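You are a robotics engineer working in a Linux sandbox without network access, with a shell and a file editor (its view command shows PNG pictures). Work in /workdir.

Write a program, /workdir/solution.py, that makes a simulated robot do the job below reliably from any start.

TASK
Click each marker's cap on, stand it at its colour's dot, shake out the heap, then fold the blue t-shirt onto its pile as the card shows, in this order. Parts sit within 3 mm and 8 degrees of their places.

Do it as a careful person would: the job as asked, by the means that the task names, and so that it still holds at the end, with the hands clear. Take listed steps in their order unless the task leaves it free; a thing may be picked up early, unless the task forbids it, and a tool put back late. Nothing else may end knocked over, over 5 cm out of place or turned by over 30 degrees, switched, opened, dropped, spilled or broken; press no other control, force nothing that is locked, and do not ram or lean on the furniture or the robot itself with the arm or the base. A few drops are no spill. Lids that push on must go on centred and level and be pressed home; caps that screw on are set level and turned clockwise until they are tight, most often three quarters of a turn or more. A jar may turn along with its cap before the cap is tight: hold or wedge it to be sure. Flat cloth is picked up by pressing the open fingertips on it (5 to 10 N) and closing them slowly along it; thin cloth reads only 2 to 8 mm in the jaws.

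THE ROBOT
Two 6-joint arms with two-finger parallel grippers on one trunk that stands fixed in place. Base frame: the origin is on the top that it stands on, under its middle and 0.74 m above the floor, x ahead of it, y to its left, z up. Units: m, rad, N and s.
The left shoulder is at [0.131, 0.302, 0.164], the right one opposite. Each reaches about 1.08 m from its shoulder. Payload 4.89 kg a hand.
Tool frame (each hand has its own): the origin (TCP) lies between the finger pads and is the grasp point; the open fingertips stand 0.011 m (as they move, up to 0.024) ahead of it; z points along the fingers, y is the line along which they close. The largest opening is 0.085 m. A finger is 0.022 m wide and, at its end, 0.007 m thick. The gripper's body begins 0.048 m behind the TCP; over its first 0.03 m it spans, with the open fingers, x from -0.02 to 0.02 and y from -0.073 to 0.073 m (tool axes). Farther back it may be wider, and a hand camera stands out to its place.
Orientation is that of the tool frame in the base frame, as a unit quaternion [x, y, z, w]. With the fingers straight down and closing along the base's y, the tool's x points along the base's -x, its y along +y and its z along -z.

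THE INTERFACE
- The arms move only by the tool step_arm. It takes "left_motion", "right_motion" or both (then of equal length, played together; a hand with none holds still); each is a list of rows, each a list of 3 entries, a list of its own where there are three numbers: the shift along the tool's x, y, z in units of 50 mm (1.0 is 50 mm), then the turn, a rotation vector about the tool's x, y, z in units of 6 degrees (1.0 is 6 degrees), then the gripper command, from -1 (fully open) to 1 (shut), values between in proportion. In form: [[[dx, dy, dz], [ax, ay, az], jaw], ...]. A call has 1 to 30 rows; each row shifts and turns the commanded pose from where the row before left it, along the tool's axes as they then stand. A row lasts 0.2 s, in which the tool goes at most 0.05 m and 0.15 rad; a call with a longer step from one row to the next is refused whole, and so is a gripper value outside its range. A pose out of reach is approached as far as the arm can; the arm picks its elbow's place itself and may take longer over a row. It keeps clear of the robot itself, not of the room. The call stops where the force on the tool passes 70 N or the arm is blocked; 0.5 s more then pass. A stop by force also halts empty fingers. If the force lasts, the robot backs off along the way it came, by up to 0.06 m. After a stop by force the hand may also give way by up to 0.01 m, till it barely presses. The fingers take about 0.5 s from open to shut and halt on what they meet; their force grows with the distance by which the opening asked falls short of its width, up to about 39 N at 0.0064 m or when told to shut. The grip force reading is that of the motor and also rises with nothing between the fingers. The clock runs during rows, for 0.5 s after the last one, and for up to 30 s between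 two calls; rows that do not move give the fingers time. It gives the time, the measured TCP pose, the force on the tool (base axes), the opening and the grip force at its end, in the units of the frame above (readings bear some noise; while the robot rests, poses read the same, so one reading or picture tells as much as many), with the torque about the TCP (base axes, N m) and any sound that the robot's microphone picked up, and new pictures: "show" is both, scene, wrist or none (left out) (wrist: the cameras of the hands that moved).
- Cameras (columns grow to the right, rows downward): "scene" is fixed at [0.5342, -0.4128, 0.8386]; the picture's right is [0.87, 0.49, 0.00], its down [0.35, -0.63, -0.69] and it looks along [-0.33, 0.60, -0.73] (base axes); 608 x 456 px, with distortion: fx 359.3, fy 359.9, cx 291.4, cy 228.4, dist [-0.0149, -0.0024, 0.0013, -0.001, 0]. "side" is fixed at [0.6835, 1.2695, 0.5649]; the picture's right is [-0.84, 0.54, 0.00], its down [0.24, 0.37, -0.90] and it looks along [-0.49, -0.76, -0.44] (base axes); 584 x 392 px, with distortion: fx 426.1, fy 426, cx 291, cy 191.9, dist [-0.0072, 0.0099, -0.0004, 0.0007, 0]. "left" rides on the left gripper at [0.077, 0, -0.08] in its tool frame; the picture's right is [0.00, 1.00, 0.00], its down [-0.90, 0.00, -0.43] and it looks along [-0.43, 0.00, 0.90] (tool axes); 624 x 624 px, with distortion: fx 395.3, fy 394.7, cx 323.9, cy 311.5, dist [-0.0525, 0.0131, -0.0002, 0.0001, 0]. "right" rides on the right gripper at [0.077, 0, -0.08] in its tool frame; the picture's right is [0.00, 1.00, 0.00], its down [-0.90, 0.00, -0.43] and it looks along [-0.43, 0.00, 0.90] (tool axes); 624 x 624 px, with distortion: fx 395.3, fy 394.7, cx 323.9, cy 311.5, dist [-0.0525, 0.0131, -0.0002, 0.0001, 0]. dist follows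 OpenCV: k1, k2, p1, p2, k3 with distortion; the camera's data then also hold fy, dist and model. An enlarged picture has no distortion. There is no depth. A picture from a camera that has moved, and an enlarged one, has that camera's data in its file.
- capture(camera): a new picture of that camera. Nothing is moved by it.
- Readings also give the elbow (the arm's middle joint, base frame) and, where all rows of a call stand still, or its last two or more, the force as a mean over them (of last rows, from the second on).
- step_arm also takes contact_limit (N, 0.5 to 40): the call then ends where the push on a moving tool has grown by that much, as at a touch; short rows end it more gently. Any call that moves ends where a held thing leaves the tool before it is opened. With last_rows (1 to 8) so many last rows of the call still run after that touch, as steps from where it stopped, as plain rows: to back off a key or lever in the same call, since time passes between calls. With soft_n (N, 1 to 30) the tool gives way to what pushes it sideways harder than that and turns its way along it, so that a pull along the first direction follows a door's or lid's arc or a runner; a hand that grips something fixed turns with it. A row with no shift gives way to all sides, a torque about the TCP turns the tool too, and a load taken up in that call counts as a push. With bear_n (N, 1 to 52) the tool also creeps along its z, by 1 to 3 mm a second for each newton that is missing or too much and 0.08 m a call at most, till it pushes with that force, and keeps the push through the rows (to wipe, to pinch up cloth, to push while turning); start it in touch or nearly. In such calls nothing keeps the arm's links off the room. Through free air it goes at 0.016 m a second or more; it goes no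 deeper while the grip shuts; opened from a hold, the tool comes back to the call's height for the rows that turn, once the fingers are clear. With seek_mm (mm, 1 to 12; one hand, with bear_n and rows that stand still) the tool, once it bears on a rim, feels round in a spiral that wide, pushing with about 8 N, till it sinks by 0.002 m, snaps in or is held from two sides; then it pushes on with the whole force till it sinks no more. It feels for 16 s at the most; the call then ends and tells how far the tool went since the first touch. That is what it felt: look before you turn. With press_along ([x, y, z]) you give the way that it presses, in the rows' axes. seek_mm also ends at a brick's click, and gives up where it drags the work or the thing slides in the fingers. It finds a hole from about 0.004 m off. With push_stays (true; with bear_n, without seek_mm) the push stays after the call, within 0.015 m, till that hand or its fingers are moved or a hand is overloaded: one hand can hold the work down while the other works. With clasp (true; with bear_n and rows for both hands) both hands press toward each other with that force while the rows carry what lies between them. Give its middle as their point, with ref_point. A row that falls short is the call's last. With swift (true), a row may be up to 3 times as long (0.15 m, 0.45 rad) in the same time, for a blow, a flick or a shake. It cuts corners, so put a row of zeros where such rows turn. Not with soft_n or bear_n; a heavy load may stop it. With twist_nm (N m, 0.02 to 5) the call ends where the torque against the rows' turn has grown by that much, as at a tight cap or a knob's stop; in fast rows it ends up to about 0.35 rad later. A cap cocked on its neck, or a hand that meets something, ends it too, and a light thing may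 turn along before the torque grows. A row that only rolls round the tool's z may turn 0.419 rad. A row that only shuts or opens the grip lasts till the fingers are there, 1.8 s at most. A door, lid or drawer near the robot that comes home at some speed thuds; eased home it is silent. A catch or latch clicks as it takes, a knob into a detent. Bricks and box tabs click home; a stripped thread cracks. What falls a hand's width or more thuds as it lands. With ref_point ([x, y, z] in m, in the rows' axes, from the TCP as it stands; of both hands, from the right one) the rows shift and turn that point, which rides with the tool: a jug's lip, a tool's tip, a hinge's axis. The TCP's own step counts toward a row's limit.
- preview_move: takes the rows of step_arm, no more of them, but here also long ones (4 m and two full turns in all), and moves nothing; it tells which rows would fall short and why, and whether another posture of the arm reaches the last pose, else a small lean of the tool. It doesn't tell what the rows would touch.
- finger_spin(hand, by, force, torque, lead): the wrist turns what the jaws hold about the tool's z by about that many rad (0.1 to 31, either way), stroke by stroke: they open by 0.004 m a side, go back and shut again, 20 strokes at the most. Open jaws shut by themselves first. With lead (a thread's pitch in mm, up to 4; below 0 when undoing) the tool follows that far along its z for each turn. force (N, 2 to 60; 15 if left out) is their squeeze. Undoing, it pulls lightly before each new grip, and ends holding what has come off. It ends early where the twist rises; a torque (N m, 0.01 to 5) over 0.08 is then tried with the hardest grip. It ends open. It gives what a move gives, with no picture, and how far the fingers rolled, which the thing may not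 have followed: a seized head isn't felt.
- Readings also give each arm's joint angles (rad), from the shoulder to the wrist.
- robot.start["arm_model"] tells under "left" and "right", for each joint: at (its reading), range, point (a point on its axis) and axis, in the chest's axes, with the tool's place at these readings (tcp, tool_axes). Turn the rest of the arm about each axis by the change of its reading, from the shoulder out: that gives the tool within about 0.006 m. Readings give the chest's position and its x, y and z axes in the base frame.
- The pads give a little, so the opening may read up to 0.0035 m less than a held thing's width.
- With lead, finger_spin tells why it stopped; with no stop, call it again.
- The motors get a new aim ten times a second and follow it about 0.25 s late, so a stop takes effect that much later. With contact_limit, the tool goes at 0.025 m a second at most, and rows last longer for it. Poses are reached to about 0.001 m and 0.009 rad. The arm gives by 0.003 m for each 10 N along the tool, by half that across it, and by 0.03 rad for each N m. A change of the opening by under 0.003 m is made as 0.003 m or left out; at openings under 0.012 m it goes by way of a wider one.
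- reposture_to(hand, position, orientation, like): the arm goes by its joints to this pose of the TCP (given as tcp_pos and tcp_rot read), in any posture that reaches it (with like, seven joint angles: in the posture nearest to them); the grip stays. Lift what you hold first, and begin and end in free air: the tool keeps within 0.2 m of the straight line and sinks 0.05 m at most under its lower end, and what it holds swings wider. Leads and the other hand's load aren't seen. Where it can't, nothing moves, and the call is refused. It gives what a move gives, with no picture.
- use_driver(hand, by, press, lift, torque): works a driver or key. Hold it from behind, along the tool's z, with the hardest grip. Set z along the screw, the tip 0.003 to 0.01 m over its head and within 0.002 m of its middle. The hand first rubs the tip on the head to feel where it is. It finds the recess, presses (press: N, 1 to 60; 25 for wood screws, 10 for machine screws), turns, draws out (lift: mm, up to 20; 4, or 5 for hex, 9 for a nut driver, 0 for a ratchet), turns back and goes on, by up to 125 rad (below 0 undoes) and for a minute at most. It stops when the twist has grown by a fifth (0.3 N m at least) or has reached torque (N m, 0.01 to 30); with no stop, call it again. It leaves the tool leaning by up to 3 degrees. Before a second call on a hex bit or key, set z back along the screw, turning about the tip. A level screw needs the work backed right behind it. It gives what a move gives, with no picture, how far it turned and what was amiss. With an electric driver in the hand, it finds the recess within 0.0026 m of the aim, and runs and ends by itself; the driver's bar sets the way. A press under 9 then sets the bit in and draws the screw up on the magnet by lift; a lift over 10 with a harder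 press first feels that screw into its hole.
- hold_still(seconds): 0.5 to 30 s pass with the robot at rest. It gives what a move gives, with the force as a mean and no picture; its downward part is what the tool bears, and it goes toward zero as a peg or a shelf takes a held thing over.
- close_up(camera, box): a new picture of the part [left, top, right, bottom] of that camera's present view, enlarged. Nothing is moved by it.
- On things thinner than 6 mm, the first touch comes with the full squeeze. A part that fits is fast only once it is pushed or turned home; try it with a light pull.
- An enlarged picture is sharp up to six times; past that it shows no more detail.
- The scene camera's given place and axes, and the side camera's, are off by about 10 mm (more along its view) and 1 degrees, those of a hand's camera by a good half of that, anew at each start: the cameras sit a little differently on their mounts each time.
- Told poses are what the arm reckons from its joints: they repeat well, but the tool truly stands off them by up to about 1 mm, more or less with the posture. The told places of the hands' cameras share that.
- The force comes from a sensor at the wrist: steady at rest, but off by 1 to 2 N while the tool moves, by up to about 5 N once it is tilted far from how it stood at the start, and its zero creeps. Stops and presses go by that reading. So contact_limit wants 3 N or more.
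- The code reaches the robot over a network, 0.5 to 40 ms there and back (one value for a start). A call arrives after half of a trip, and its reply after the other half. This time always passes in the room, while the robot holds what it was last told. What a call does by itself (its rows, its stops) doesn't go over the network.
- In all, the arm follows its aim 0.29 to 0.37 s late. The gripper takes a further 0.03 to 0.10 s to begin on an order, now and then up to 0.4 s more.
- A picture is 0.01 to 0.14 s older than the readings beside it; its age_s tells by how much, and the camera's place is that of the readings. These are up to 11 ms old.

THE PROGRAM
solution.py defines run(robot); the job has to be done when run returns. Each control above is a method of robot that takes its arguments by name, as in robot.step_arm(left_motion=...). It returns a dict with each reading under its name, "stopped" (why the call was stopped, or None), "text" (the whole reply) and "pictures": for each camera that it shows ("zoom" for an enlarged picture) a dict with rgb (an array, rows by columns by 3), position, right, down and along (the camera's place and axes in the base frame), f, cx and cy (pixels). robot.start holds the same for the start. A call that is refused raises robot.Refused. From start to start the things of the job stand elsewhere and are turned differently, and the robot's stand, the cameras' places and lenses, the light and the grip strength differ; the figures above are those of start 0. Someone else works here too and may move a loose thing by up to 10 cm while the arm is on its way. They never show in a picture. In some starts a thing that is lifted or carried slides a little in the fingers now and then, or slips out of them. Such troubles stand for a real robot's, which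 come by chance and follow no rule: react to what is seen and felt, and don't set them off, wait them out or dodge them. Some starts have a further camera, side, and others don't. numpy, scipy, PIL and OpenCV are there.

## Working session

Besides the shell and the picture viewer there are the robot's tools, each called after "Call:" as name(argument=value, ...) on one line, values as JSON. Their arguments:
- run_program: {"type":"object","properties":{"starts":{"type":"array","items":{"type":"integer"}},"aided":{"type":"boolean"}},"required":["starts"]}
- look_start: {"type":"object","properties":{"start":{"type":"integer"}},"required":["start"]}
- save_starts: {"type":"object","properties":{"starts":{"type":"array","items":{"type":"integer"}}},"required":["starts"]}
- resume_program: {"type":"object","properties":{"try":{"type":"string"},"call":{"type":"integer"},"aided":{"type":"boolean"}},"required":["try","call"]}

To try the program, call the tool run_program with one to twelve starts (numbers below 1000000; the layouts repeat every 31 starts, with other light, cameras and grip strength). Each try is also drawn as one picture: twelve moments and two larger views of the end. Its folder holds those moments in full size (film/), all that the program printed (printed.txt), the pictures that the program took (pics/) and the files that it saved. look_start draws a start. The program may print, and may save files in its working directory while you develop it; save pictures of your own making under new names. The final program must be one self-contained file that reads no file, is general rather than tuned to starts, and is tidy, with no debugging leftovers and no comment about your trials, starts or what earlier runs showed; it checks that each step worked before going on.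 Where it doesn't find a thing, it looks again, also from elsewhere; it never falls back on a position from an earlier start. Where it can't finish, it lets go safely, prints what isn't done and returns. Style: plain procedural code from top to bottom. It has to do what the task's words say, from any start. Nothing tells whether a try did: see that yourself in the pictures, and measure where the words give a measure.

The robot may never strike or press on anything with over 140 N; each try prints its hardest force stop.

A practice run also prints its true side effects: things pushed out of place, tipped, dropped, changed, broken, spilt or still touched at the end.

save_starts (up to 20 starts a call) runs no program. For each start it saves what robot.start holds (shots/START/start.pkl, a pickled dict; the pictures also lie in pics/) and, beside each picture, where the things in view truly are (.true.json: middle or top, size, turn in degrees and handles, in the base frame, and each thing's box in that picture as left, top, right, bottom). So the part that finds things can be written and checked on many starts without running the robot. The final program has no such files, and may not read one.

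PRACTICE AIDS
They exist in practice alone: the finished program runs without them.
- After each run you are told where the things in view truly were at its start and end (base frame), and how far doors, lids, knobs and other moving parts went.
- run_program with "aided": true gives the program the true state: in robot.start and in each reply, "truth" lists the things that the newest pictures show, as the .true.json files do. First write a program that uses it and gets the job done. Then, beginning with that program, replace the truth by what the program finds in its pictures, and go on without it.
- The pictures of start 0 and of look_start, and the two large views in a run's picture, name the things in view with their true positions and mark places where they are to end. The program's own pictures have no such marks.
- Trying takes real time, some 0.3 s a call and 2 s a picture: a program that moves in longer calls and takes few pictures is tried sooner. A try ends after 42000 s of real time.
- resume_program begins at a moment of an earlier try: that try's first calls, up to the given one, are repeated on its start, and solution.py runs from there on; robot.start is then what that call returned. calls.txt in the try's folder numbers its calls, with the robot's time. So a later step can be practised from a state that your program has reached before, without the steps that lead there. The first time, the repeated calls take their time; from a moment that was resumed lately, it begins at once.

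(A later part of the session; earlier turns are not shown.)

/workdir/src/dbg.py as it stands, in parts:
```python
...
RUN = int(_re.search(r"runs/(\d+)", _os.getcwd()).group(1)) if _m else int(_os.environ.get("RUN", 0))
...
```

```bash
cd /workdir; cat src/cloth.py src/shirt.py src/b1.py
```

```text
FILM = set()  #D
LAYER = 0.0008
LEANS = np.array([(heading, tilt) for heading in range(0, 360, 20) for tilt in (-30, -15, 0, 15, 30, 45, 58)], float)


def fingers_at(point, R, width=0.0):
    """The tool's place at which the lowest edge of the fingertips is at the point."""
    return np.array(point, float) - R[..., 2] * tip_ahead(width) + R[..., 0] * 0.011 * np.clip(R[..., 2:, 0] / 0.25, -1, 1)


def tip_of(hand):
    p, R = pose(hand)
    return p - fingers_at(np.zeros(3), R, opening(hand))


def lean_of(hand):
    R = pose(hand)[1]
    return np.array([math.atan2(-R[0, 1], R[1, 1]) / DEG + 180, math.asin(R[2, 0]) / DEG])


def options(hand, point, leans, sway):
    """The poses with these leans that bring the fingertips to the point and leave the arm room."""
    R = sway @ Rot.from_euler("ZY", leans * [1, -1], degrees=True).as_matrix() @ tool()
    p = fingers_at(point, R)
    roll, margin, spheres = arm(hand, p, R)
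    table = {"p": p, "R": R, "roll": roll, "spheres": spheres, "free": gaps(margin, spheres), "lean": leans}
    return {key: column[table["free"] > 0.003] for key, column in table.items()}


def plan(given, closing=None, slant=0.0, spacing=0.09):
    """Legs of tool poses that take each hand's fingertips along its track, with room for both arms. A track's points are (x, y, z)
    or (x, y, z, degrees by which the hand has turned). The hands go on from where they are; or, given the ways in which their fingers
    should close at the second point, they begin at the first."""
    tracks = {h: np.array([np.r_[point, 0][:4] for point in [tip_of(h)] * (closing is None) + list(t)]) for h, t in given.items()}
    lengths = np.max([np.linalg.norm(np.diff(t, axis=0) * [1, 1, 1, 0.002], axis=1) for t in tracks.values()], axis=0)
    marks = np.r_[0, np.cumsum(np.maximum(np.ceil(lengths / spacing), 1))].astype(int)
    points = {h: np.transpose([np.interp(np.arange(marks[-1] + 1), marks, column) for column in t.T]) for h, t in tracks.items()}
    stages, total = [], 0
    for k in range(marks[-1] + 1):
        stage, cost = {}, {}
        for hand in HANDS:
            if hand not in tracks or (k == 0 and closing is None):
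                p, R = pose(hand)
                roll, _, spheres = arm(hand, p[None], R[None])
                stage[hand] = {"p": p[None], "R": R[None], "roll": roll, "spheres": spheres, "free": np.ones(1), "lean": lean_of(hand)[None], "turned": 0}
            else:
                first = lean_of(hand)[0] if closing is None else math.atan2(closing[hand][1], closing[hand][0]) / DEG + 90
                sway = spin(np.cross(Z, closing[hand]), slant) if closing and k <= marks[1] else np.eye(3)
                stage[hand] = options(hand, points[hand][k, :3], LEANS + [first + points[hand][k, 3], 0], sway) | {"turned": points[hand][k, 3]}
            if not len(stage[hand]["p"]):
                raise Stuck("an arm can't reach the shirt")
            cost[hand] = (np.maximum(0.025 - stage[hand]["free"], 0) / 0.008) ** 2 + 0.3 * (stage[hand]["lean"][:, 1] / 30) ** 2
            if hand in tracks and k > 0:
                cost[hand] = cost[hand] + 3 * np.sin((stage[hand]["lean"][:, 0] - first - points[hand][k, 3]) * DEG) ** 2
            if k == marks[1] and hand in (closing or ()):
                cost[hand] = cost[hand] + 2 * (stage[hand]["lean"][:, 1] / 30) ** 2 + 20 * np.cross(stage[hand]["R"][:, :, 1], closing[hand])[:, 2] ** 2
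        gap = np.array([apart(spheres, stage["right"]["spheres"]) for spheres in stage["left"]["spheres"]])
        here = cost["left"][:, None] + cost["right"] + (np.maximum(0.025 - gap, 0) / 0.008) ** 2 + 1e6 * (gap < 0.003) * (k > 0 or closing is not None)
        for hand in HANDS * (k > 0):
            now, before = stage[hand], stages[-1][hand]
            change = np.abs((now["lean"] - before["lean"][:, None] - [now["turned"] - before["turned"], 0] + 180) % 360 - 180) / [20, 15]
            jump = (change.max(-1) > 1.6) | (np.abs(now["roll"] - before["roll"][:, None]) > 2)
            ways = total[:, None, :] + (change ** 2 @ [2.0, 0.5] + 1e6 * jump)[:, :, None]
            now["from"], total = ways.argmin(0).T, ways.min(0).T
        total = total + here
        stages.append(stage)
    if total.min() >= 1e6 and spacing > 0.04:
        return plan(given, closing, slant, 0.03)
    if total.min() >= 1e6:
        raise Stuck("the arms have no room for a move with the shirt")
    i, j = np.unravel_index(total.argmin(), total.shape)
    poses = []
    for stage in stages[::-1]:
        poses.insert(0, {h: (stage[h]["p"][n], stage[h]["R"][n]) for h, n in zip(HANDS, (i, j)) if h in tracks})
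        if "from" in stage["left"]:
            j = stage["right"]["from"][i, j]
            i = stage["left"]["from"][j, i]
    S["plan cost"] = total.min()  #D
    return [poses[a:b] for a, b in zip(np.r_[0, marks[:-1] + 1], marks + 1)][closing is None:]


def follow(legs, step=0.048, **kw):
    """Plays planned legs with the shirt in hand."""
    reply = go(*sum(legs, []), step=step, **kw)
    if any(opening(h) < LAYER for h in legs[0][0]):
        raise Stuck("the shirt slipped out of the fingers")
    return reply


def stroked(track, stroke):
    """The track with two more points: to stroke the edge flat once it is let go, and to rise from it."""
    end = np.r_[track[-1], 0][:4]
    return list(track) + [end + np.r_[stroke, 0], end + np.r_[stroke + 0.07 * Z, 0]]


def lay(legs, step=0.035):
    """Carries the shirt along all but the last two legs, opens the fingers and goes on along those."""
    *carry, stroke, rise = legs
    follow(carry, step)
    film("over", FILM)  #D
    opened = {h: (0.7 * p + 0.3 * stroke[-1][h][0], R, 0.028) for h, (p, R) in carry[-1][-1].items()}
    go(opened | {"rows": 3}, stroke[-1] | {"step": 0.012}, *rise)


def take(closing, width, thickness):
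    """Pins the cloth with the inner fingertip while the outer one sweeps its edge up against it; the hand leans so that the outer one stays down."""
    call("step_arm", **{h + "_motion": [[[0, 0, 0], [0, 0, 0], jaw_of(width)]] * 3 for h in closing}, bear_n=10)
    film("on", FILM & set(closing))  #D
    widths = np.r_[np.linspace(width, 0.015, math.ceil((width - 0.006) / 0.009)), 0, 0, 0]
    steps, rows = -np.diff(np.maximum(widths, thickness)), {}
    for hand, out in closing.items():
        R, S["jaw"][hand] = pose(hand)[1], 1.0
        turn = R.T @ np.cross(Z, out) * thickness * (1 / 0.024 - 1 / width) / steps.sum() / (6 * DEG)
        rows[hand + "_motion"] = [[(-R.T @ out * step / 2 / 0.05).tolist(), (turn * step).tolist(), jaw_of(w)] for step, w in zip(steps, widths)]
    call("step_arm", **rows, bear_n=10)
    film("took", FILM & set(closing))  #D


def pinch(tracks, closing, width=0.026, layers=2):
    """Pinches so many layers at the cloth's edge: the inner finger at the first point of each hand's track, the other one outward along
    the closing way; wider if it gets too few. Gives the legs that are planned from there on."""
    middles = {h: t[0] + closing[h] * width / 2 for h, t in tracks.items()}
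    hover, down, *legs = plan({h: [middles[h] + 0.07 * Z, middles[h]] + t[1:] for h, t in tracks.items()}, closing, layers * LAYER / width)
    approach({h: (p, R, width) for h, (p, R) in hover[0].items()})
    for wider in (0, 0.008, 0.018):
        poses, wide = {h: (down[-1][h][0] - wider / 4 * out, down[-1][h][1]) for h, out in closing.items()}, min(width + wider, OPEN)
        stops = [{h: (p + above / R[2, 2] * R[:, 2], R, wide) for h, (p, R) in poses.items()} | {"step": step} for above, step in [(0.03, 0.035), (0.012, 0.008)]]
        if wider:
            release(0.02, closing)
        go(*stops)
        take(closing, wide, layers * LAYER)
        say("pinch " + " ".join(f"{h[0]}{lean_of(h).round()}" for h in tracks) + f" cost {S['plan cost']:.0f}")  #D
        closing = {h: out for h, out in closing.items() if opening(h) < max(1, layers * 0.7) * LAYER}
        if not closing:
            return legs
    raise Stuck("the fingers didn't get hold of the shirt")


def release(width, hands):
    go({h: (*pose(h), width) for h in hands} | {"rows": 3}, {h: (pose(h)[0] - 0.05 * pose(h)[1][:, 2], pose(h)[1]) for h in hands} | {"step": 0.025})


def shake(hands, size, n):
    now = {h: pose(h) for h in hands}
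    follow([[{h: (p - Z * down, R) for h, (p, R) in now.items()} for down in [size, 0] * n + [0, 0]]], step=0.14, swift=True)


def lookout(hand, target, distance, headings, other=None, tilts=(8, 18, 28, 40, 55, 70)):
    """The steepest pose with room from which the hand's camera sees the target."""
    for tilt, heading in itertools.product(tilts, headings):
        p, R = aim(target, tool(heading, tilt), distance)
        if room(hand, p, R, other) > 0.015:
            return p, R, OPEN
    raise Stuck("there is no room to look at the shirt")


ASIDE = (vec(-0.1, 0.9, 0.3), tool(250, 0), OPEN)
HALF_WIDTH, LENGTH, GRIP_LINE = 0.102, 0.486, 0.412
PILE, PILE_HALF = vec(0.35, 0.081, 0.05), np.array([0.122, 0.1075])


def inspect(z=0.003):
    """The shirt on the table, seen by both hands' cameras; None if it isn't there."""
    approach({"left": lookout("left", vec(0.31, 0.53, 0) + S["shift"], 0.62, (270, 300, 240, 330), rest()), "right": (*rest(), OPEN)})
    views = [glance("left")]
    approach({"left": ASIDE, "right": lookout("right", vec(0.31, 0.38, 0) + S["shift"], 0.48, (100, 120, 80, 140), ASIDE)})
    views.append(glance("right"))
    keep(S.get("tag", "table"), views)  #D
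    return cloth_map(views, z)


def inspect_pile(z):
    """The pile, and what lies on it, from straight above."""
    approach({"left": ASIDE, "right": lookout("right", PILE + S["shift"] + S["pile moved"], 0.40, (120, 140, 100, 160), ASIDE, (15, 25, 40))})
    views = [glance("right", False)]
    keep("pile" if z > 0.05 else "bare", views)  #D
    m = cloth_map(views, z, boxes()[0, 1, 1] + 0.4 * (z - PILE[2]) + 0.01)
    if m is None:
        raise Stuck("the pile isn't found")
    return m


def find_pile():
    """The pile's middle and the way in which its collars point."""
    (x, y), _, angle = cv2.minAreaRect((inspect_pile(0.047)["points"] * 1000).astype(np.float32))
    S["pile"] = vec(x / 1000, y / 1000, (135 + (angle + 45) % 90) * DEG)
    S["pile moved"] = at(S["pile"] - PILE - S["shift"], 0)
    print("pile", S["pile moved"], S["pile"][2] / DEG, _)  #D


def ways(lie):
    """The directions up the shirt and to its right."""
    return flat(lie[2]), flat(lie[2] - math.pi / 2)


def on_table(spot):
    return np.minimum(spot, at(S["table"][1] - 0.024, 0))


def edge_at(m, point, way, depth=0.016):
    """The spot so deep inside the shirt's outline on a line through the point, on the side to which the way leads."""
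    points = at(point, 0) + np.arange(-0.06, 0.06, 0.001)[:, None] * way
    inside = np.flatnonzero(read(m, "outside", points) < 0)
    if not len(inside):
        raise Stuck("the shirt's edge isn't where it should be")
    return points[inside[-1]] - depth * way


def corner_at(m, point, way, within):
    """The point of the shirt near this one that lies farthest along a way."""
    near = m["points"][np.linalg.norm(m["points"] - point[:2], axis=1) < within]
    if not len(near):
        raise Stuck("the shirt's corner isn't where it should be")
    return at(near[(near @ way[:2]).argmax()], 0)


def end_hold(m, end):
    """A spot just inside this end of the shirt, and the way out from it."""
    out = unit(end - at(m["points"][np.linalg.norm(m["points"] - end[:2], axis=1) < 0.035].mean(0), 0) + 1e-4 * X)
    return on_table(end - 0.023 * out), out


def hem_hold(m, lie, side):
    up, out = ways(lie)[0], side * ways(lie)[1]
    return on_table(edge_at(m, corner_at(m, on_shirt(lie, 0, 0.17 * side), out - up, 0.1) + 0.016 * up, out))


def cuff_hold(m, lie, side, u):
    """A spot on the cuff, so far up the shirt, and the way out from it."""
    out = on_shirt((0, 0, lie[2]), -0.575, 0.818 * side)
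    return on_table(edge_at(m, on_shirt(lie, u, side * (0.21 + 0.7 * (u - 0.268))), out)), out


def clear_of_shoulder(spots):
    """The shift along the table that brings these spots out from under the left shoulder."""
    return max(0.0, *(0.3 - spot[0] for spot in spots)) * X + 0.05 * Z


def hanging_length():
    """How far the shirt hangs down from the left hand."""
    top = tip_of("left")
    approach({"right": lookout("right", at(top, 0.3), 0.5, (90, 75, 105), None, (80, 70, 60))})
    v = glance("right")
    keep("hang", [v])  #D
    heights, across = np.arange(top[2] - 0.15, 0.03, -0.004), unit(np.cross(top - v["place"], Z))
    grid = at(top, 0) + heights[:, None, None] * Z + np.arange(-0.16, 0.16, 0.004)[:, None] * across
    labels, count = ndimage.label(ndimage.binary_opening(is_blue(warp(v, grid)) & (warp(v, grid, v["hidden"]) == 0), iterations=2))
    if not count:
        raise Stuck("the shirt doesn't hang from the hand")
    return top[2] - heights[(labels == 1 + np.bincount(labels.ravel())[1:].argmax()).any(1)].min()


def over_the_edge(span, z):
    edge, y = S["table"][1, 0], max(0.24, 0.26 + S["shift"][1])
    return {"right": vec(edge + 0.04, y, z), "left": vec(edge + 0.02, y + span, z)}


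def shake_out(spot, out):
    """Shakes the shirt from this spot, takes its lowest corner with the right hand, shakes it between both and draws it onto the table."""
    edge, dy = S["table"][1, 0], max(S["shift"][1], 0)
    tail, way = vec(edge - 0.125, 0.30 + dy, 0), flat(110 * DEG)
    free = spot + (clear_of_shoulder([spot]) if 0.25 < spot[1] < 0.65 else 0.05 * Z)
    follow(pinch({"left": [spot, free, at(free, 0.3), at((free + tail) / 2 + 0.07 * X, 0.6), at(tail + 0.07 * way, 0.66)]}, {"left": out}, 0.034))
    S["lifted"] = True
    shake(["left"], 0.10, 3)
    length = hanging_length()
    drawn = min(0.40, length - 0.05)
    follow(plan({"left": [at(tail, length + 0.02), at(tail + 0.10 * way, length - 0.06), at(tail + drawn * way, length + 0.07 - drawn)]}))
    approach({"right": lookout("right", tail + 0.08 * way, 0.35, (90, 110, 70))})
    views = [glance("right")]
    keep("tail", views)  #D
    m = cloth_map(views, 0.005)
    if m is None:
        raise Stuck("the shirt's lower end isn't seen")
    spot, out = end_hold(m, corner_at(m, vec(1.35, tail[1], 0), -way, 1))
    slack = over_the_edge(length - 0.05, 0.37)
    pinch({"right": [spot, at(spot, 0.22), slack["right"]]}, {"right": out}, 0.032)
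    follow(plan({h: [at(tip_of(h), max(0.22, tip_of(h)[2] + 0.05)), slack[h]] for h in HANDS}))
    follow(plan({"right": [slack["right"]], "left": [slack["left"] + 0.2 * Y]}), step=0.005, contact_limit=3)
    span = np.linalg.norm(tip_of("left") - tip_of("right")) - 0.012
    print("length", length, "span", span)  #D
    follow(plan({h: [p] for h, p in over_the_edge(span, 0.37).items()}))
    shake(HANDS, 0.09, 2)
    end = vec(edge - 0.18 + 0.27 * dy, 0.29 + 0.8 * dy, 0)
    rights = [over_the_edge(span, 0.14)["right"], at(end + 0.10 * X, 0.07), at(end, 0.012)]
    follow(plan({"right": rights, "left": [r + span * flat(angle * DEG) for r, angle in zip(rights, (93, 113, 134 + 45 * dy))]}))
    release(0.03, HANDS)


def best_lie():
    """Where the spread shirt fits best between the board, the left arm's foot and the table's edges."""
    edge = outline([1, -1])[0]

    def space(lie):
        points = on_shirt(lie, *edge.T)
        (x, y), near = S["table"][1] - points[:, :2].max(0), points[:, 1].min() - boxes()[0, 1, 1]
        foot = np.hypot(points[:, 0] - ARM_BASE[0], points[:, 1] + ARM_BASE[1]).min() - 0.075
        return min(foot, (x + 0.035) / 2, (y + 0.07) / 3, near - 0.005, 0.015) - 0.01 * lie[1]

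    return max((vec(S["table"][1, 0] - 0.008 - 0.17 * math.sin(angle * DEG), y, angle * DEG) for angle in range(92, 108, 2) for y in np.arange(0.24, 0.42, 0.01)), key=space)


def spread(m, lie, side):
    """Lifts the shirt by the hem corner and the sleeve of this side, shakes it and draws it flat over the table's front edge.
    Taken by its outer side, the shirt is turned over."""
    goal = best_lie()
    up, out = ways(goal)
    (cuff, off_cuff), hem = cuff_hold(m, lie, side, 0.345), hem_hold(m, lie, side)
    front, end = over_the_edge(0, 0.37)["right"], on_shirt(goal, 0.014, -0.16)
    stops = [(front, flat(93 * DEG), 90, 0), (at(front, 0.14), flat(95 * DEG), 90, 0), (at(end + 0.33 * out, 0.10), up, 60, 0),
             (at(end + 0.2 * out, 0.06), up, 25, 0), (at(end + 0.06 * out, 0.035), up, 8, 0.008), (at(end, 0.007), up, 0, 0.015)]
    tracks, turn = {}, (goal[2] - lie[2]) / DEG
    for hand, spot, far, turned in [("right", hem, 0, turn), ("left", cuff, 1, turn + 70 * (side > 0))]:
        points = [np.r_[p + far * ((0.365 - eased) * along + (0.075 + eased) * (math.sin(slope * DEG) * Z - math.cos(slope * DEG) * out)), turned * min(1, (k + 1) / 3)]
                  for k, (p, along, slope, eased) in enumerate(stops)]
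        free = spot + clear_of_shoulder([(hem + cuff) / 2])
        tracks[hand] = [spot, free, at(free + 0.03 * X, 0.22)] + stroked(points, -0.03 * out)
    legs = pinch(tracks, {"right": side * ways(lie)[1], "left": off_cuff})
    follow(legs[:3])
    shake(HANDS, 0.09, 2)
    lay(legs[3:], 0.048)


def find_heap():
    """A spot by which to lift the shirt from the shelf beside the table, and the way out from it; None if it isn't there."""
    for x, heading in [(0.02, 200), (0.2, 160), (-0.1, 240)]:
        approach({"left": lookout("left", vec(x, 0.95, -0.04) + S["shift"], 0.38, (heading, heading + 30, heading - 30), rest()), "right": (*rest(), OPEN)})
        views = [glance("left")]
        keep("heap", views)  #D
        m = cloth_map(views, -0.03)
        if m and m["points"][:, 1].mean() > S["table"][1, 1] + 0.03:
            out = flat(S["dice"].uniform(165, 200) * DEG)
            return at(edge_at(m, at(m["points"].mean(0), 0) + 0.09 * out, out, 0.023), -0.04), out
    return None


def any_hold(m):
    """A spot by which to lift the shirt from the table or, if little of it is there, from the pile, and the way out from it."""
    free = m and m["points"][m["points"][:, 1] > boxes()[0, 1, 1] + 0.05]
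    if m is None or len(free) * CELL ** 2 < 0.01:
        return at(S["pile"][:2] + S["dice"].uniform(-0.05, 0.05, 2), PILE[2] + 0.01), Y
    way = flat((S["dice"].uniform(270, 320) if len(free) > 0.9 * len(m["points"]) else S["dice"].uniform(40, 90)) * DEG)
    return end_hold(m, corner_at(m, vec(1.27, 0.42, 0), way, 1))


def lay_open(hold):
    """Shakes and spreads the shirt till it lies flat and face down. Gives its map and its lie."""
    for _ in range(V["rounds"]):
        if hold:
            shake_out(*hold)
            S["tag"] = "diag"  #D
        m, sides = inspect(), {}
        if m:
            lie, misses = match(m, *outline([1, -1]))
            face_up = print_area(m) > 0.0004
            sides = {side: match(m, *side_piece(side)) for side in ((1, -1) if face_up else (-1, 1))}
            print("open", lie, best_lie(), f"{agreement(misses, 0.012):.2f} print {print_area(m) * 1e4:.1f}", *[f"| {s} {l[2] / DEG:.0f} {agreement(e, 0.008):.2f}" for s, (l, e) in sides.items()])  #D
            sides = {side: lie for side, (lie, misses) in sides.items() if agreement(misses, 0.008) > 0.65 and abs(lie[2] / DEG - 100) < 45}
            if len(sides) == 2 and not face_up and agreement(misses, 0.012) > V["flat"] and abs(lie[2] / DEG - 100) < 15:
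                return m, lie
        hold = not sides and any_hold(m)
        if sides:
            side = next(iter(sides))
            spread(m, sides[side], side)
            S["tag"] = "flat"  #D
    raise Stuck("the shirt doesn't lie flat")


def fold_side(m, lie, side):
    """Folds this side of the shirt, with its sleeve, onto the back; the inner side comes first. Gives the new map and lie."""
    up, out = ways(lie)[0], side * ways(lie)[1]
    (cuff, off_cuff), tracks = cuff_hold(m, lie, side, 0.33), {}
    for hand, spot, turn, pull, stroke in [("right", hem_hold(m, lie, side), 0, -0.004, -out), ("left", cuff, 70 * side, 0.008, off_cuff - 2 * (off_cuff @ out) * out)]:
        flap = side * in_shirt(lie, spot)[1] - HALF_WIDTH + 0.007
        arc = [np.r_[spot - across * flap * out + pull * up + (0.007 * across + high * flap) * Z, turn * across / 2] for across, high in [(1, 0.85), (2, 0)]]
        tracks[hand] = [spot] + stroked(arc, 0.03 * stroke)
    lay(pinch(tracks, {"right": out, "left": off_cuff}), 0.025)
    S["tag"] = "one" if side < 0 else "strip"  #D
    m = inspect(0.005)
    if m is None:
        raise Stuck("the shirt isn't on the table")
    lie, misses = refine(m, lie, np.clip(outline([1, -1])[0], [-1, -HALF_WIDTH], [1, HALF_WIDTH if side > 0 else 1]))
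    print("check", side, lie, f"{agreement(misses, 0.008):.2f} {agreement(misses, 0.015):.2f} {np.nanmin(misses):.3f} {np.nanmax(misses):.3f}")  #D
    if agreement(misses, 0.015) < V["least"]:
        raise Stuck("a side's fold isn't straight")
    return m, lie


def fold_hem(m, lie):
    """Draws the shirt by its hem till its upper half lies across the pile, where both hands reach it, and folds the hem up to the collar. Gives its lie."""
    up, sides = ways(lie)[0], {"right": -1, "left": 1}
    spots = {h: edge_at(m, edge_at(m, on_shirt(lie, 0.03, s * HALF_WIDTH), s * ways(lie)[1], 0.026), -up, 0.024) for h, s in sides.items()}
    angle = S["pile"][2] - 88 * DEG
    drawn, tracks = np.r_[on_shirt((*on_shirt(S["pile"], 0, 0.083)[:2], angle), -LENGTH, 0)[:2], angle], {}
    for hand, spot in spots.items():
        arc = [(0.45, 0.12), (0.05, 0.13), (0.14, 0.225), (0.26, 0.235), (0.36, 0.16), (GRIP_LINE, 0.082)]
        arc = [np.r_[on_shirt(drawn, u, in_shirt(lie, spot)[1], z), (angle - lie[2]) / DEG] for u, z in arc]
        tracks[hand] = [spot + 0.001 * Z, at(spot - 0.03 * up, 0.08)] + stroked(arc, 0.025 * ways(drawn)[0])
    legs = pinch(tracks, {h: -up for h in HANDS}, 0.04, 4)
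    follow(legs[:5], 0.035)  #D
    keep("dragged", [glance(h, False) for h in HANDS])  #D
    print("neck off", TRUTH[0] and np.array(in_shirt(drawn, TRUTH[0]["neck"])) - [0.476, 0])  #D
    legs = legs[5:]  #D
    lay(legs, 0.03)
    inspect_pile(0.062)  #D
    return drawn


def turn_onto_pile(lie):
    """Lifts the folded shirt by hem and shoulders together, turns it and lays it face up on the pile, its collar over the others."""
    up, pile, tracks = ways(lie)[0], S["pile"], {}
    turn, end = (pile[2] - math.pi - lie[2]) / DEG, PILE_HALF[0] + 0.004 - LENGTH + GRIP_LINE
    for hand, w in (("left", 0.078), ("right", -0.078)):
        spot = on_shirt(lie, GRIP_LINE, -w, PILE[2] + 0.002)
        turning = np.r_[on_shirt(pile, -0.07, -0.05, 0.30) + w * flat(lie[2] + (90 + turn / 2) * DEG), turn / 2]
        laying = [np.r_[on_shirt(pile, u, w, PILE[2] + z), turn] for u, z in [(-0.135, 0.23), (-0.135, 0.18), (-0.08, 0.155), (0, 0.095), (end, 0.018)]]
        tracks[hand] = [spot, at(spot - 0.07 * up, 0.17), at(spot - 0.12 * up, 0.29), turning] + stroked(laying, 0.055 * ways(pile)[0])
    FILM.update(HANDS)  #D
    legs = pinch(tracks, {h: up for h in HANDS}, 0.078, 8)
    follow(legs[:4], 0.035)
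    truth("hang")  #D
    lay(legs[4:], 0.025)
    FILM.clear()  #D


def check_pile():
    m = inspect_pile(0.062)
    u, w = in_shirt(S["pile"], m["points"])
    print("on pile", np.array([u.min(), u.max(), w.min(), w.max()]), print_area(m) * 1e4)  #D
    more_views("stereo")  #D
    oblique()  #D
    if np.abs(u).max() > PILE_HALF[0] + 0.03 or np.abs(w).max() > PILE_HALF[1] + 0.03 or print_area(m) < 0.0004:
        raise Stuck("the shirt doesn't lie neatly on the pile")


def put_shirt_down():
    """Lays a shirt that is still in hand on the free part of the table, and takes the hands off it."""
    hands = [h for h in HANDS if S["jaw"][h] == 1 and opening(h) >= LAYER]
    if hands and max(tip_of(h)[2] for h in hands) > 0.02:
        if hands[1:]:
            release(0.03, hands[1:])
        hand, middle = hands[0], vec(S["table"][1, 0] - 0.15, 0.34 + max(S["shift"][1], 0), 0)
        approach({"right": (*rest(), OPEN)} if hand == "left" else {"left": ASIDE})
        end = middle + (0.3 if hand == "left" else 0.05) * flat(105 * DEG)
        follow(plan({hand: [at(tip_of(hand), 0.4), at(middle, 0.58), at((middle + end) / 2, 0.25), at(end, 0.06)]}))
    release(0.04, HANDS)


def fold_shirt():
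    find_pile()
    m, lie = lay_open(not (S.get("lifted") and inspect()) and find_heap())
    for side in (-1, 1):
        m, lie = fold_side(m, lie, side)
    find_pile()
    turn_onto_pile(fold_hem(m, lie))
    check_pile()


def run(robot):
    global V
    begin(robot)
    V = {"rounds": 4, "least": 0.5, "flat": 0.8}
    S["dice"] = np.random.default_rng(START)
    def job():
        quick_setup()
        pretend_slid()
        approach({"left": ASIDE})
        more_views("barestereo")
        for attempt in range(3):
            try:
                return fold_shirt()
            except Stuck as e:
                import traceback
                print("STUCK", e, [f.name for f in traceback.extract_tb(e.__traceback__)])
                say("stuck")
                put_shirt_down()
                if S["last"]["time"] > 200:
                    return inspect()
    guarded(job)
```

```bash
cd /workdir; cat > lg.sh <<'E'
#!/bin/bash
# usage lg.sh RUN [pattern]
pat=${2:-'STUCK|CRASH|leant|^open|^check|^\[pinch|neck off|on pile'}
for d in runs/$1*; do echo "== $d"; grep -v "^   truth" $d/log.txt | grep -E "$pat" | sed -E 's/ wall=[0-9]+//; s/F\[[^]]*\] //g' | cut -c1-${W:-170}; done
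E
chmod +x lg.sh; for s in 13 14 17 20 29; do ./lg.sh 068_start$s; done; tail -20 runs/068_start14/log.txt | cut -c1-250
```

```text
== runs/068_start13
[pinch l[285.  -0.] cost 1] t=59.3 | l [-0.051, 0.834, -0.012] w0.0041 | r [0.42, -0.16, 0.28] w0.0853
[pinch r[20.  0.] cost 1] t=94.5 | l [0.259, 0.674, 0.142] w0.0041 | r [0.483, 0.326, 0.025] w0.0020
open [0.17  0.261 1.619] [0.344 0.27  1.745] 0.48 print 18.6 | 1 91 0.90 | -1 58 0.75
[pinch r[91. 30.] l[237.  -0.] cost 12] t=149.3 | l [0.41, 0.626, 0.026] w0.0023 | r [0.328, 0.288, 0.029] w0.0017
open [0.354 0.266 1.726] [0.344 0.27  1.745] 0.83 print 0.0 | -1 98 1.00 | 1 100 0.65
[pinch r[279.  -0.] l[314.  58.] cost 21] t=186.7 | l [0.053, 0.572, 0.023] w0.0020 | r [0.187, 0.254, 0.025] w0.0020
check -1 [0.361 0.267 1.72 ] 0.71 0.83 -0.009 0.044
[pinch r[99.  0.] l[63.  0.] cost 0] t=217.9 | l [0.499, 0.656, 0.026] w0.0023 | r [0.5, 0.312, 0.025] w0.0023
check 1 [0.356 0.268 1.723] 0.77 0.92 -0.004 0.032
[pinch r[189. -15.] l[  9. -15.] cost 12] t=262.1 | l [0.415, 0.302, 0.028] w0.0043 | r [0.294, 0.278, 0.028] w0.0035
neck off [0.025 0.001]
[pinch l[183.  -0.] r[  3. -15.] cost 2] t=317.2 | l [0.276, -0.008, 0.08] w0.0087 | r [0.428, 0.001, 0.082] w0.0087
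on pile [-0.118  0.11  -0.113  0.103] 21.24
== runs/068_start14
[pinch l[284.  -0.] cost 1] t=56.5 | l [-0.091, 0.841, -0.011] w0.0044 | r [0.419, -0.16, 0.28] w0.0852
[pinch r[26.  1.] cost 1] t=91.0 | l [0.257, 0.677, 0.143] w0.0040 | r [0.486, 0.338, 0.026] w0.0024
open [0.15  0.257 1.541] [0.344 0.27  1.745] 0.45 print 19.0 | 1 87 0.97 | -1 119 0.48
[pinch r[107.  31.] l[232.  -0.] cost 21] t=147.6 | l [0.414, 0.605, 0.026] w0.0024 | r [0.313, 0.292, 0.027] w0.0036
open [0.321 0.238 1.647] [0.344 0.27  1.745] 0.63 print 0.0 | -1 97 0.79 | 1 92 0.76
[pinch r[277.  -0.] l[292.  44.] cost 25] t=186.2 | l [0.04, 0.576, 0.026] w0.0016 | r [0.163, 0.268, 0.027] w0.0016
STUCK a move was stopped: stopped in row 11 (left hand): the arm was blocked (arm near the other arm); the commanded pose is now the measured one ['job', 'fold_shirt', 'l
CRASH ~~~^^
== runs/068_start17
[pinch l[284.  -0.] cost 1] t=55.7 | l [-0.033, 0.927, -0.012] w0.0044 | r [0.42, -0.06, 0.28] w0.0853
[pinch r[19.  0.] cost 2] t=90.9 | l [0.258, 0.675, 0.15] w0.0044 | r [0.469, 0.342, 0.026] w0.0024
open [0.147 0.266 1.509] [0.347 0.34  1.815] 0.56 print 20.3 | 1 86 0.98 | -1 124 0.40
[pinch r[266. -15.] l[231.  -1.] cost 13] t=148.4 | l [0.423, 0.602, 0.026] w0.0020 | r [0.329, 0.3, 0.027] w0.0024
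open [0.342 0.322 1.738] [0.347 0.34  1.815] 0.79 print 0.0 | -1 100 0.83 | 1 99 0.97
[pinch r[280. -15.] l[316.  30.] cost 18] t=191.8 | l [0.033, 0.624, 0.028] w0.0017 | r [0.183, 0.339, 0.029] w0.0020
open [0.338 0.318 1.735] [0.347 0.34  1.815] 0.86 print 0.0 | -1 101 0.87 | 1 100 0.98
[pinch r[119.  29.] l[315.  45.] cost 45] t=230.1 | l [0.038, 0.618, 0.026] w0.0017 | r [0.184, 0.312, 0.028] w0.0024
check -1 [0.341 0.314 1.7  ] 0.72 0.87 -0.005 0.029
[pinch r[278. -15.] l[62.  0.] cost 4] t=256.8 | l [0.499, 0.688, 0.027] w0.0027 | r [0.489, 0.388, 0.027] w0.0024
check 1 [0.339 0.314 1.704] 0.65 0.89 -0.005 0.023
[pinch r[188.  14.] l[187.  30.] cost 13] t=296.2 | l [0.402, 0.364, 0.029] w0.0051 | r [0.26, 0.323, 0.028] w0.0024
neck off [0.02  0.022]
[pinch l[183.  -0.] r[  3. -14.] cost 2] t=344.4 | l [0.277, 0.09, 0.076] w0.0027 | r [0.428, 0.101, 0.081] w0.0082
[pinch l[183.  -0.] r[  3. -14.] cost 2] t=353.1 | l [0.277, 0.084, 0.076] w0.0024 | r [0.428, 0.101, 0.081] w0.0082
[pinch l[183.  -0.] r[  3. -14.] cost 2] t=361.6 | l [0.278, 0.082, 0.076] w0.0020 | r [0.429, 0.101, 0.08] w0.0082
STUCK the fingers didn't get hold of the shirt ['job', 'fold_shirt', 'turn_onto_pile', 'pinch']
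== runs/068_start20
[pinch l[265.  -0.] cost 1] t=56.0 | l [-0.05, 0.952, -0.011] w0.0031 | r [0.419, -0.06, 0.28] w0.0852
[pinch r[14.  0.] cost 1] t=91.4 | l [0.259, 0.675, 0.155] w0.0031 | r [0.446, 0.312, 0.026] w0.0024
open [0.152 0.256 1.613] [0.347 0.35  1.815] 0.54 print 17.0 | 1 93 0.97 | -1 234 0.52
[pinch r[113.  31.] l[238. -15.] cost 27] t=154.7 | l [0.39, 0.622, 0.027] w0.0017 | r [0.317, 0.322, 0.028] w0.0065
open [0.328 0.296 1.667] [0.347 0.35  1.815] 0.74 print 0.0 | -1 95 0.93 | 1 91 0.76
STUCK an arm fell short of its goal ['job', 'fold_shirt', 'lay_open', 'spread', 'pinch', 'go', 'play']
open [0.329 0.296 1.671] [0.347 0.35  1.815] 0.74 print 0.0 | -1 95 0.93 | 1 91 0.76
STUCK an arm fell short of its goal ['job', 'fold_shirt', 'lay_open', 'spread', 'pinch', 'go', 'play']
== runs/068_start29
[pinch l[257.   0.] cost 1] t=58.5 | l [-0.001, 0.926, -0.011] w0.0032 | r [0.42, -0.11, 0.28] w0.0853
[pinch r[360.   0.] cost 1] t=92.5 | l [0.257, 0.675, 0.215] w0.0029 | r [0.403, 0.298, 0.025] w0.0023
open [0.165 0.26  1.667] [0.346 0.31  1.78 ] 0.53 print 18.1 | 1 96 0.90 | -1 240 0.57
[pinch r[96. 31.] l[241.  -0.] cost 13] t=144.8 | l [0.384, 0.635, 0.026] w0.0023 | r [0.335, 0.309, 0.027] w0.0020
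open [0.335 0.272 1.675] [0.346 0.31  1.78 ] 0.55 print 0.0 | -1 99 0.86 | 1 96 0.76
[pinch r[279.  -0.] l[314.  45.] cost 19] t=184.9 | l [0.041, 0.599, 0.026] w0.0017 | r [0.189, 0.296, 0.026] w0.0017
open [0.345 0.309 1.73 ] [0.346 0.31  1.78 ] 0.85 print 0.0 | -1 99 0.90 | 1 100 0.92
[pinch r[119.  29.] l[314.  45.] cost 36] t=225.0 | l [0.047, 0.612, 0.026] w0.0000 | r [0.182, 0.305, 0.028] w0.0017
[pinch r[119.  29.] l[314.  45.] cost 36] t=231.9 | l [0.052, 0.616, 0.026] w0.0017 | r [0.182, 0.305, 0.028] w0.0017
check -1 [0.347 0.307 1.74 ] 0.69 0.88 -0.007 0.045
[pinch r[100.  15.] l[65.  0.] cost 3] t=259.6 | l [0.499, 0.683, 0.027] w0.0029 | r [0.494, 0.37, 0.026] w0.0023
check 1 [0.346 0.312 1.765] 0.65 0.80 -0.002 0.045
[pinch r[191.  14.] l[191.  30.] cost 15] t=299.4 | l [0.407, 0.345, 0.028] w0.0032 | r [0.264, 0.317, 0.028] w0.0023
neck off [0.023 0.009]
[pinch l[183.  -0.] r[  3. -14.] cost 2] t=352.4 | l [0.278, 0.04, 0.079] w0.0081 | r [0.427, 0.049, 0.08] w0.0087
on pile [-0.116  0.143 -0.12   0.096] 20.36
   truth flat {'corners': [[0.478, 0.261, 0.002], [0.524, 0.649, 0.001], [0.028, 0.59, 0.003], [0.156, 0.248, 0.006]], 'top_z': 0.025, 'own_corners': [[0.471, 0.263, 0.009], [0.153, 0.257, 0.007], [0.028, 0.59, 0.003], [0.547, 0.623, -0.034]], 'lies_
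open [0.321 0.238 1.647] [0.344 0.27  1.745] 0.63 print 0.0 | -1 97 0.79 | 1 92 0.76
[pinch r[277.  -0.] l[292.  44.] cost 25] t=186.2 wall=1750 | l [0.04, 0.576, 0.026] F[0.2, 4.1, 10.1] w0.0016 | r [0.163, 0.268, 0.027] F[-1.6, 0.4, 9.9] w0.0016
STUCK a move was stopped: stopped in row 11 (left hand): the arm was blocked (arm near the other arm); the commanded pose is now the measured one ['job', 'fold_shirt', 'lay_open', 'spread', 'follow', 'go', 'play']
[stuck] t=188.8 wall=1803 | l [0.26, 0.566, 0.176] F[0.6, 1.4, 0.0] w0.0016 | r [0.378, 0.267, 0.173] F[-0.5, -0.4, -0.3] w0.0016
   ## step_arm right hand out of reach, approached as far as the arm can: row 5 (row 5: the arm would meet the other arm; short by 0.023 m and 0.0 rad) [[0.26, 0.566, 0.176, 0.828, -0.511, 0.192, 0.125], [0.378, 0.267, 0.199, 0.749, -0.663, 0.004, 0.
CRASH ~~~^^
  File "solution.py", line 1561, in put_shirt_down
    release(0.03, hands[1:])
    ~~~~~~~^^^^^^^^^^^^^^^^^
  File "solution.py", line 1135, in release
    go({h: (*pose(h), width) for h in hands} | {"rows": 3}, {h: (pose(h)[0] - 0.05 * pose(h)[1][:, 2], pose(h)[1]) for h in hands} | {"step": 0.025})
    ~~^^^^^^^^^^^^^^^^^^^^^^^^^^^^^^^^^^^^^^^^^^^^^^^^^^^^^^^^^^^^^^^^^^^^^^^^^^^^^^^^^^^^^^^^^^^^^^^^^^^^^^^^^^^^^^^^^^^^^^^^^^^^^^^^^^^^^^^^^^^^^^^
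  File "solution.py", line 141, in go
    return play(through(list(stops) or [goal], step, turn), **kw)
  File "solution.py", line 121, in play
    raise Stuck("an arm fell short of its goal")
<run_path>.Stuck: an arm fell short of its goal

[end] t=190.6 wall=1835 | l [0.26, 0.566, 0.176] F[0.9, 1.1, -0.2] w0.0016 | r [0.378, 0.267, 0.199] F[-0.1, 0.4, -0.8] w0.0296
```

```bash
cd /workdir; cat src/see.py; cat all.py; cat mk.sh
```

```text
CELL = 0.002
CORNER, CELLS = np.array([-0.3, -0.35]), (500, 800)
HALF_SHIRT = np.array([(0, 0), (0, 0.17), (0.28, 0.175), (0.268, 0.21), (0.359, 0.274), (0.438, 0.152), (0.473, 0.074), (0.486, 0.06), (0.476, 0)])


def hidden_in(v, pile):
    """Where in the picture the robot, or the pile, hides what lies on the table."""
    hidden = np.zeros(v["rgb"].shape[:2], np.uint8)
    for hand, side in zip(HANDS, (-1, 1)):
        foot = np.array([at(ARM_BASE * side, z) * [side, 1, 1] for z in (0.03, 0.1, 0.17)])
        for centres, radii in [(arm(hand, *pose(hand))[2], ARM_RADII), hand_balls(*pose(hand), opening(hand)), (foot, np.full(3, 0.072))]:
            for pixel, depth, radius in zip(project(v, centres), (centres - v["place"]) @ v["axes"][:, 2], radii):
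                if depth > 1.5 * radius and np.abs(pixel).max() < 2000:
                    cv2.circle(hidden, pixel.astype(int).tolist(), int(6 + 1.12 * v["lens"][0, 0] * radius / depth), 1, -1)
    corners = np.array(list(itertools.product(*(boxes()[4] + [[-0.012], [0.012]]).T)))
    if pile and ((corners - v["place"]) @ v["axes"][:, 2]).min() > 0.02:
        cv2.fillConvexPoly(hidden, cv2.convexHull(project(v, corners).astype(np.int32)), 1)
    return hidden


def glance(hand, pile=True):
    v = snap(hand)
    return dict(v, hidden=hidden_in(v, pile))


def is_blue(rgb):
    a, b = chroma(cv2.GaussianBlur(rgb, (0, 0), 0.8))
    return (b > 0.10) & (b - a > 0.28) & (a < 0.02) & (rgb.max(-1) > 20)


def cloth_map(views, z, limit=np.inf):
    """The shirt as seen from above at the level z, up to a limit in y: which cells are seen, and how far each lies outside its outline."""
    grid = np.dstack([*(CORNER[:, None, None] + CELL * np.indices(CELLS)), np.full(CELLS, z)])
    rgb, seen = np.zeros((*CELLS, 3), np.uint8), np.zeros(CELLS, bool)
    for v in views:
        new = warp(v, grid, 255 - 255 * v["hidden"]) == 255
        rgb[new & ~seen], seen = warp(v, grid)[new & ~seen], seen | new
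    distance, nearest = ndimage.distance_transform_edt(~seen, return_indices=True)
    blue = is_blue(rgb[tuple(nearest)]) & (distance < 0.03 / CELL) & (grid[..., 1] < limit)
    labels, count = ndimage.label(ndimage.binary_opening(ndimage.binary_fill_holes(ndimage.binary_closing(blue, iterations=2))))
    areas = ndimage.sum(seen, labels, range(1, count + 1)) * CELL ** 2
    if not count or areas.max() < 0.004:
        return None
    body = labels == 1 + areas.argmax()
    outside = np.where(body, 0.5 - ndimage.distance_transform_edt(body), ndimage.distance_transform_edt(~body) - 0.5) * CELL
    return {"rgb": rgb, "seen": seen, "body": body & seen, "outside": outside, "points": CORNER + CELL * np.argwhere(body & seen)}


def read(m, layer, points):
    return ndimage.map_coordinates(m[layer].astype(np.float32, copy=False), ((np.asarray(points)[..., :2] - CORNER) / CELL).T, order=1, mode="nearest")


def on_shirt(lie, u, w, z=0.0):
    """The point that lies u up from the middle of the hem and w to its right, for a shirt that lies at (x, y, angle)."""
    return at(lie, z) + np.multiply.outer(u, flat(lie[2])) + np.multiply.outer(w, flat(lie[2] - math.pi / 2))


def in_shirt(lie, points):
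    offset = np.asarray(points)[..., :2] - lie[:2]
    return offset @ flat(lie[2])[:2], offset @ flat(lie[2] - math.pi / 2)[:2]


def outline(sides):
    """Points (u, w) along these sides of the flat shirt, a centimetre apart, and the way out from each."""
    legs = [(np.linspace(a, b, math.ceil(np.linalg.norm(b - a) / 0.01), endpoint=False), unit((b - a)[::-1] * [-1, 1])) for a, b in zip(HALF_SHIRT, HALF_SHIRT[1:])]
    edge, out = np.vstack([points for points, _ in legs]), np.vstack([np.tile(way, (len(points), 1)) for points, way in legs])
    return np.vstack([edge * [1, s] for s in sides]), np.vstack([out * [1, s] for s in sides])


def refine(m, lie, edge):
    """The lie near this one at which the edge best follows the shirt's outline, and the misses at those of its points that are seen."""
    seen = read(m, "seen", on_shirt(lie, *edge.T)) > 0.5
    fit = least_squares(lambda x: read(m, "outside", on_shirt(x, *edge[seen].T)), lie, x_scale=[1, 1, 4], diff_step=1e-3, loss="cauchy", f_scale=0.005, max_nfev=30)
    return fit.x, np.where(seen, read(m, "outside", on_shirt(fit.x, *edge.T)), np.nan)


def match(m, edge, out):
    """The lie, anywhere and at any angle, at which the edge best follows the shirt's outline, and its misses."""
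    low, high = ((m["points"].min(0) - 0.05 - CORNER) / CELL).astype(int).clip(0), ((m["points"].max(0) + 0.05 - CORNER) / CELL).astype(int)
    signs = np.where(m["body"], 1.0, -1.0 * m["seen"])[low[0]:high[0]:2, low[1]:high[1]:2].astype(np.float32)
    middle, best = edge.mean(0), (-np.inf,)
    for angle in np.arange(0, 360, 5) * DEG:
        kernel = np.zeros((181, 181), np.float32)
        for offset in (-0.03, -0.016, -0.006, 0.006, 0.016):
            cells = np.round(on_shirt((0, 0, angle), *(edge - middle + offset * out).T)[:, :2] / (2 * CELL)).astype(int) + 90
            np.add.at(kernel, tuple(cells.T), 1 if offset < 0 else -1.5)
        scores = cv2.filter2D(np.pad(signs, 1, constant_values=-1), -1, kernel, borderType=cv2.BORDER_REPLICATE)[1:-1, 1:-1]
        place = CORNER + CELL * (low + 2 * np.array(np.unravel_index(scores.argmax(), scores.shape)))
        best = max(best, (scores.max(), np.r_[on_shirt((*place, angle), *-middle)[:2], angle]), key=lambda b: b[0])
    return refine(m, best[1], edge)


def agreement(misses, within):
    """The share of an edge that lies so near the outline, where unseen points count half."""
    unseen = np.isnan(misses)
    return ((np.abs(misses[~unseen]) < within).sum() + 0.5 * unseen.sum()) / len(misses)


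def side_piece(side):
    edge, out = outline([side])
    part = (np.abs(edge[:, 1]) > 0.1) & (edge[:, 0] > 0.02)
    return edge[part], out[part]


def print_area(m):
    """How much of the yellow and red print shows on the shirt, in square metres."""
    a, b = chroma(m["rgb"])
    inner = m["body"] & (m["outside"] < -0.008)
    return float(((b - a)[inner] < np.median((b - a)[m["body"]]) - 0.7).sum() * CELL ** 2)


def find_collar(m, lie):
    """The lie near this one at which the shirt's neck follows the outline, and how well it does."""
    edge, out = outline([1, -1])
    neck = np.abs(edge[:, 1]) < 0.085
    edge, neck = edge[neck & (edge[:, 0] > 0.4)], on_shirt(lie, 0.476, 0)
    best = (np.inf,)
    for angle in lie[2] + np.arange(-14, 15, 2) * DEG:
        origins = on_shirt((*neck[:2], angle), *np.meshgrid(np.arange(-0.06, 0.061, 0.003) - 0.476, np.arange(-0.04, 0.041, 0.003))).reshape(-1, 1, 3)
        misses = read(m, "outside", (origins + on_shirt((0, 0, angle), *edge.T)).reshape(-1, 3)).reshape(len(origins), -1)
        scores = np.minimum(np.abs(misses), 0.01).mean(1) + 0.002 * (angle - lie[2]) ** 2
        best = min(best, (scores.min(), np.r_[origins[scores.argmin(), 0, :2], angle]), key=lambda b: b[0])
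    return best[1], best[0]
"""all.py run...: per run one row: top views of the kept stages, the pile view and the oblique view"""
from tsee import *
import os
n=310; rows=[]; only=os.environ.get('ONLY','')
for r in sys.argv[1:]:
  for dr in sorted(glob.glob(f'runs/{r}*')):
    ims=[]
    for f in sorted(glob.glob(dr+'/v*.pkl')):
        tag=os.path.basename(f)[4:-4]
        if (only and not any(o in tag for o in only.split(','))) or (not only and tag in ('dragged','hang','heap','tail')): continue
        d=pickle.load(open(f,'rb')); setup(d); t=d['truth'] or {}; pile='pile' in tag; size=''
        if pile: c,half,z=np.array([0.35,0.081])+d['shift'][:2],0.17,0.07
        else:
            m=cloth_map(d['views'][::-1],0.005)
            if m is None: continue
            c=(m['points'].min(0)+m['points'].max(0))/2; half=max(np.ptp(m['points'],axis=0).max()/2+0.02,0.16); z=0.005
            rr=cv2.minAreaRect((m['points']*1000).astype(np.float32)); size=f" {min(rr[1]):.0f}x{max(rr[1]):.0f}"
        g=np.dstack([*np.meshgrid(c[0]+np.linspace(-half,half,n),c[1]+np.linspace(-half,half,n),indexing='ij'),np.full((n,n),z)])
        im=np.zeros((n,n,3),np.uint8)
        for v in d['views'][::-1 if pile else 1]:
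            ok=warp(v,g,255-255*v['hidden']*(not pile))==255; im[ok]=warp(v,g)[ok]
        im=np.ascontiguousarray(im[:,:,::-1]); px=lambda p: tuple(int(x) for x in (((np.array(p[:2])-c)/half/2+0.5)*n)[::-1])
        if pile: cv2.rectangle(im,px(c-[0.122,0.1075]),px(c+[0.122,0.1075]),(0,255,255),1)
        for p in t.get('own_corners',[])[:2]+[t.get('neck',c)]: cv2.circle(im,px(p),2,(0,0,255),-1)
        for k,s in enumerate([f[5:-4].replace('start',''),f"top {t.get('top_z')} open {t.get('lies_open')}{size}"]): cv2.putText(im,s,(3,12+13*k),0,0.4,(0,255,255),1)
        ims.append(im)
    if os.path.exists(dr+'/oblique.png') and (not only or 'pile' in only): ims.append(cv2.resize(cv2.imread(dr+'/oblique.png')[60:420,140:500],(n,n),interpolation=cv2.INTER_AREA))
    rows.append(ims)
W=int(os.environ.get('W',0)) or min(max(len(r) for r in rows),6)
blank=np.zeros((n,n,3),np.uint8)
flat_=sum(rows,[]) if os.environ.get('W') else sum([r+[blank]*(-len(r)%W) for r in rows],[])
flat_+=[blank]*(-len(flat_)%W)
cv2.imwrite('tmp/a.png',np.vstack([np.hstack(flat_[i:i+W]) for i in range(0,len(flat_),W)]))
#!/bin/bash
cd /workdir/src; cat "$@" > ../solution.py
```

```bash
cd /workdir; ONLY=pile W=6 python all.py 068; cp tmp/a.png tmp/b.png; ONLY=strip W=6 python all.py 068
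```

```text
(no output)
```

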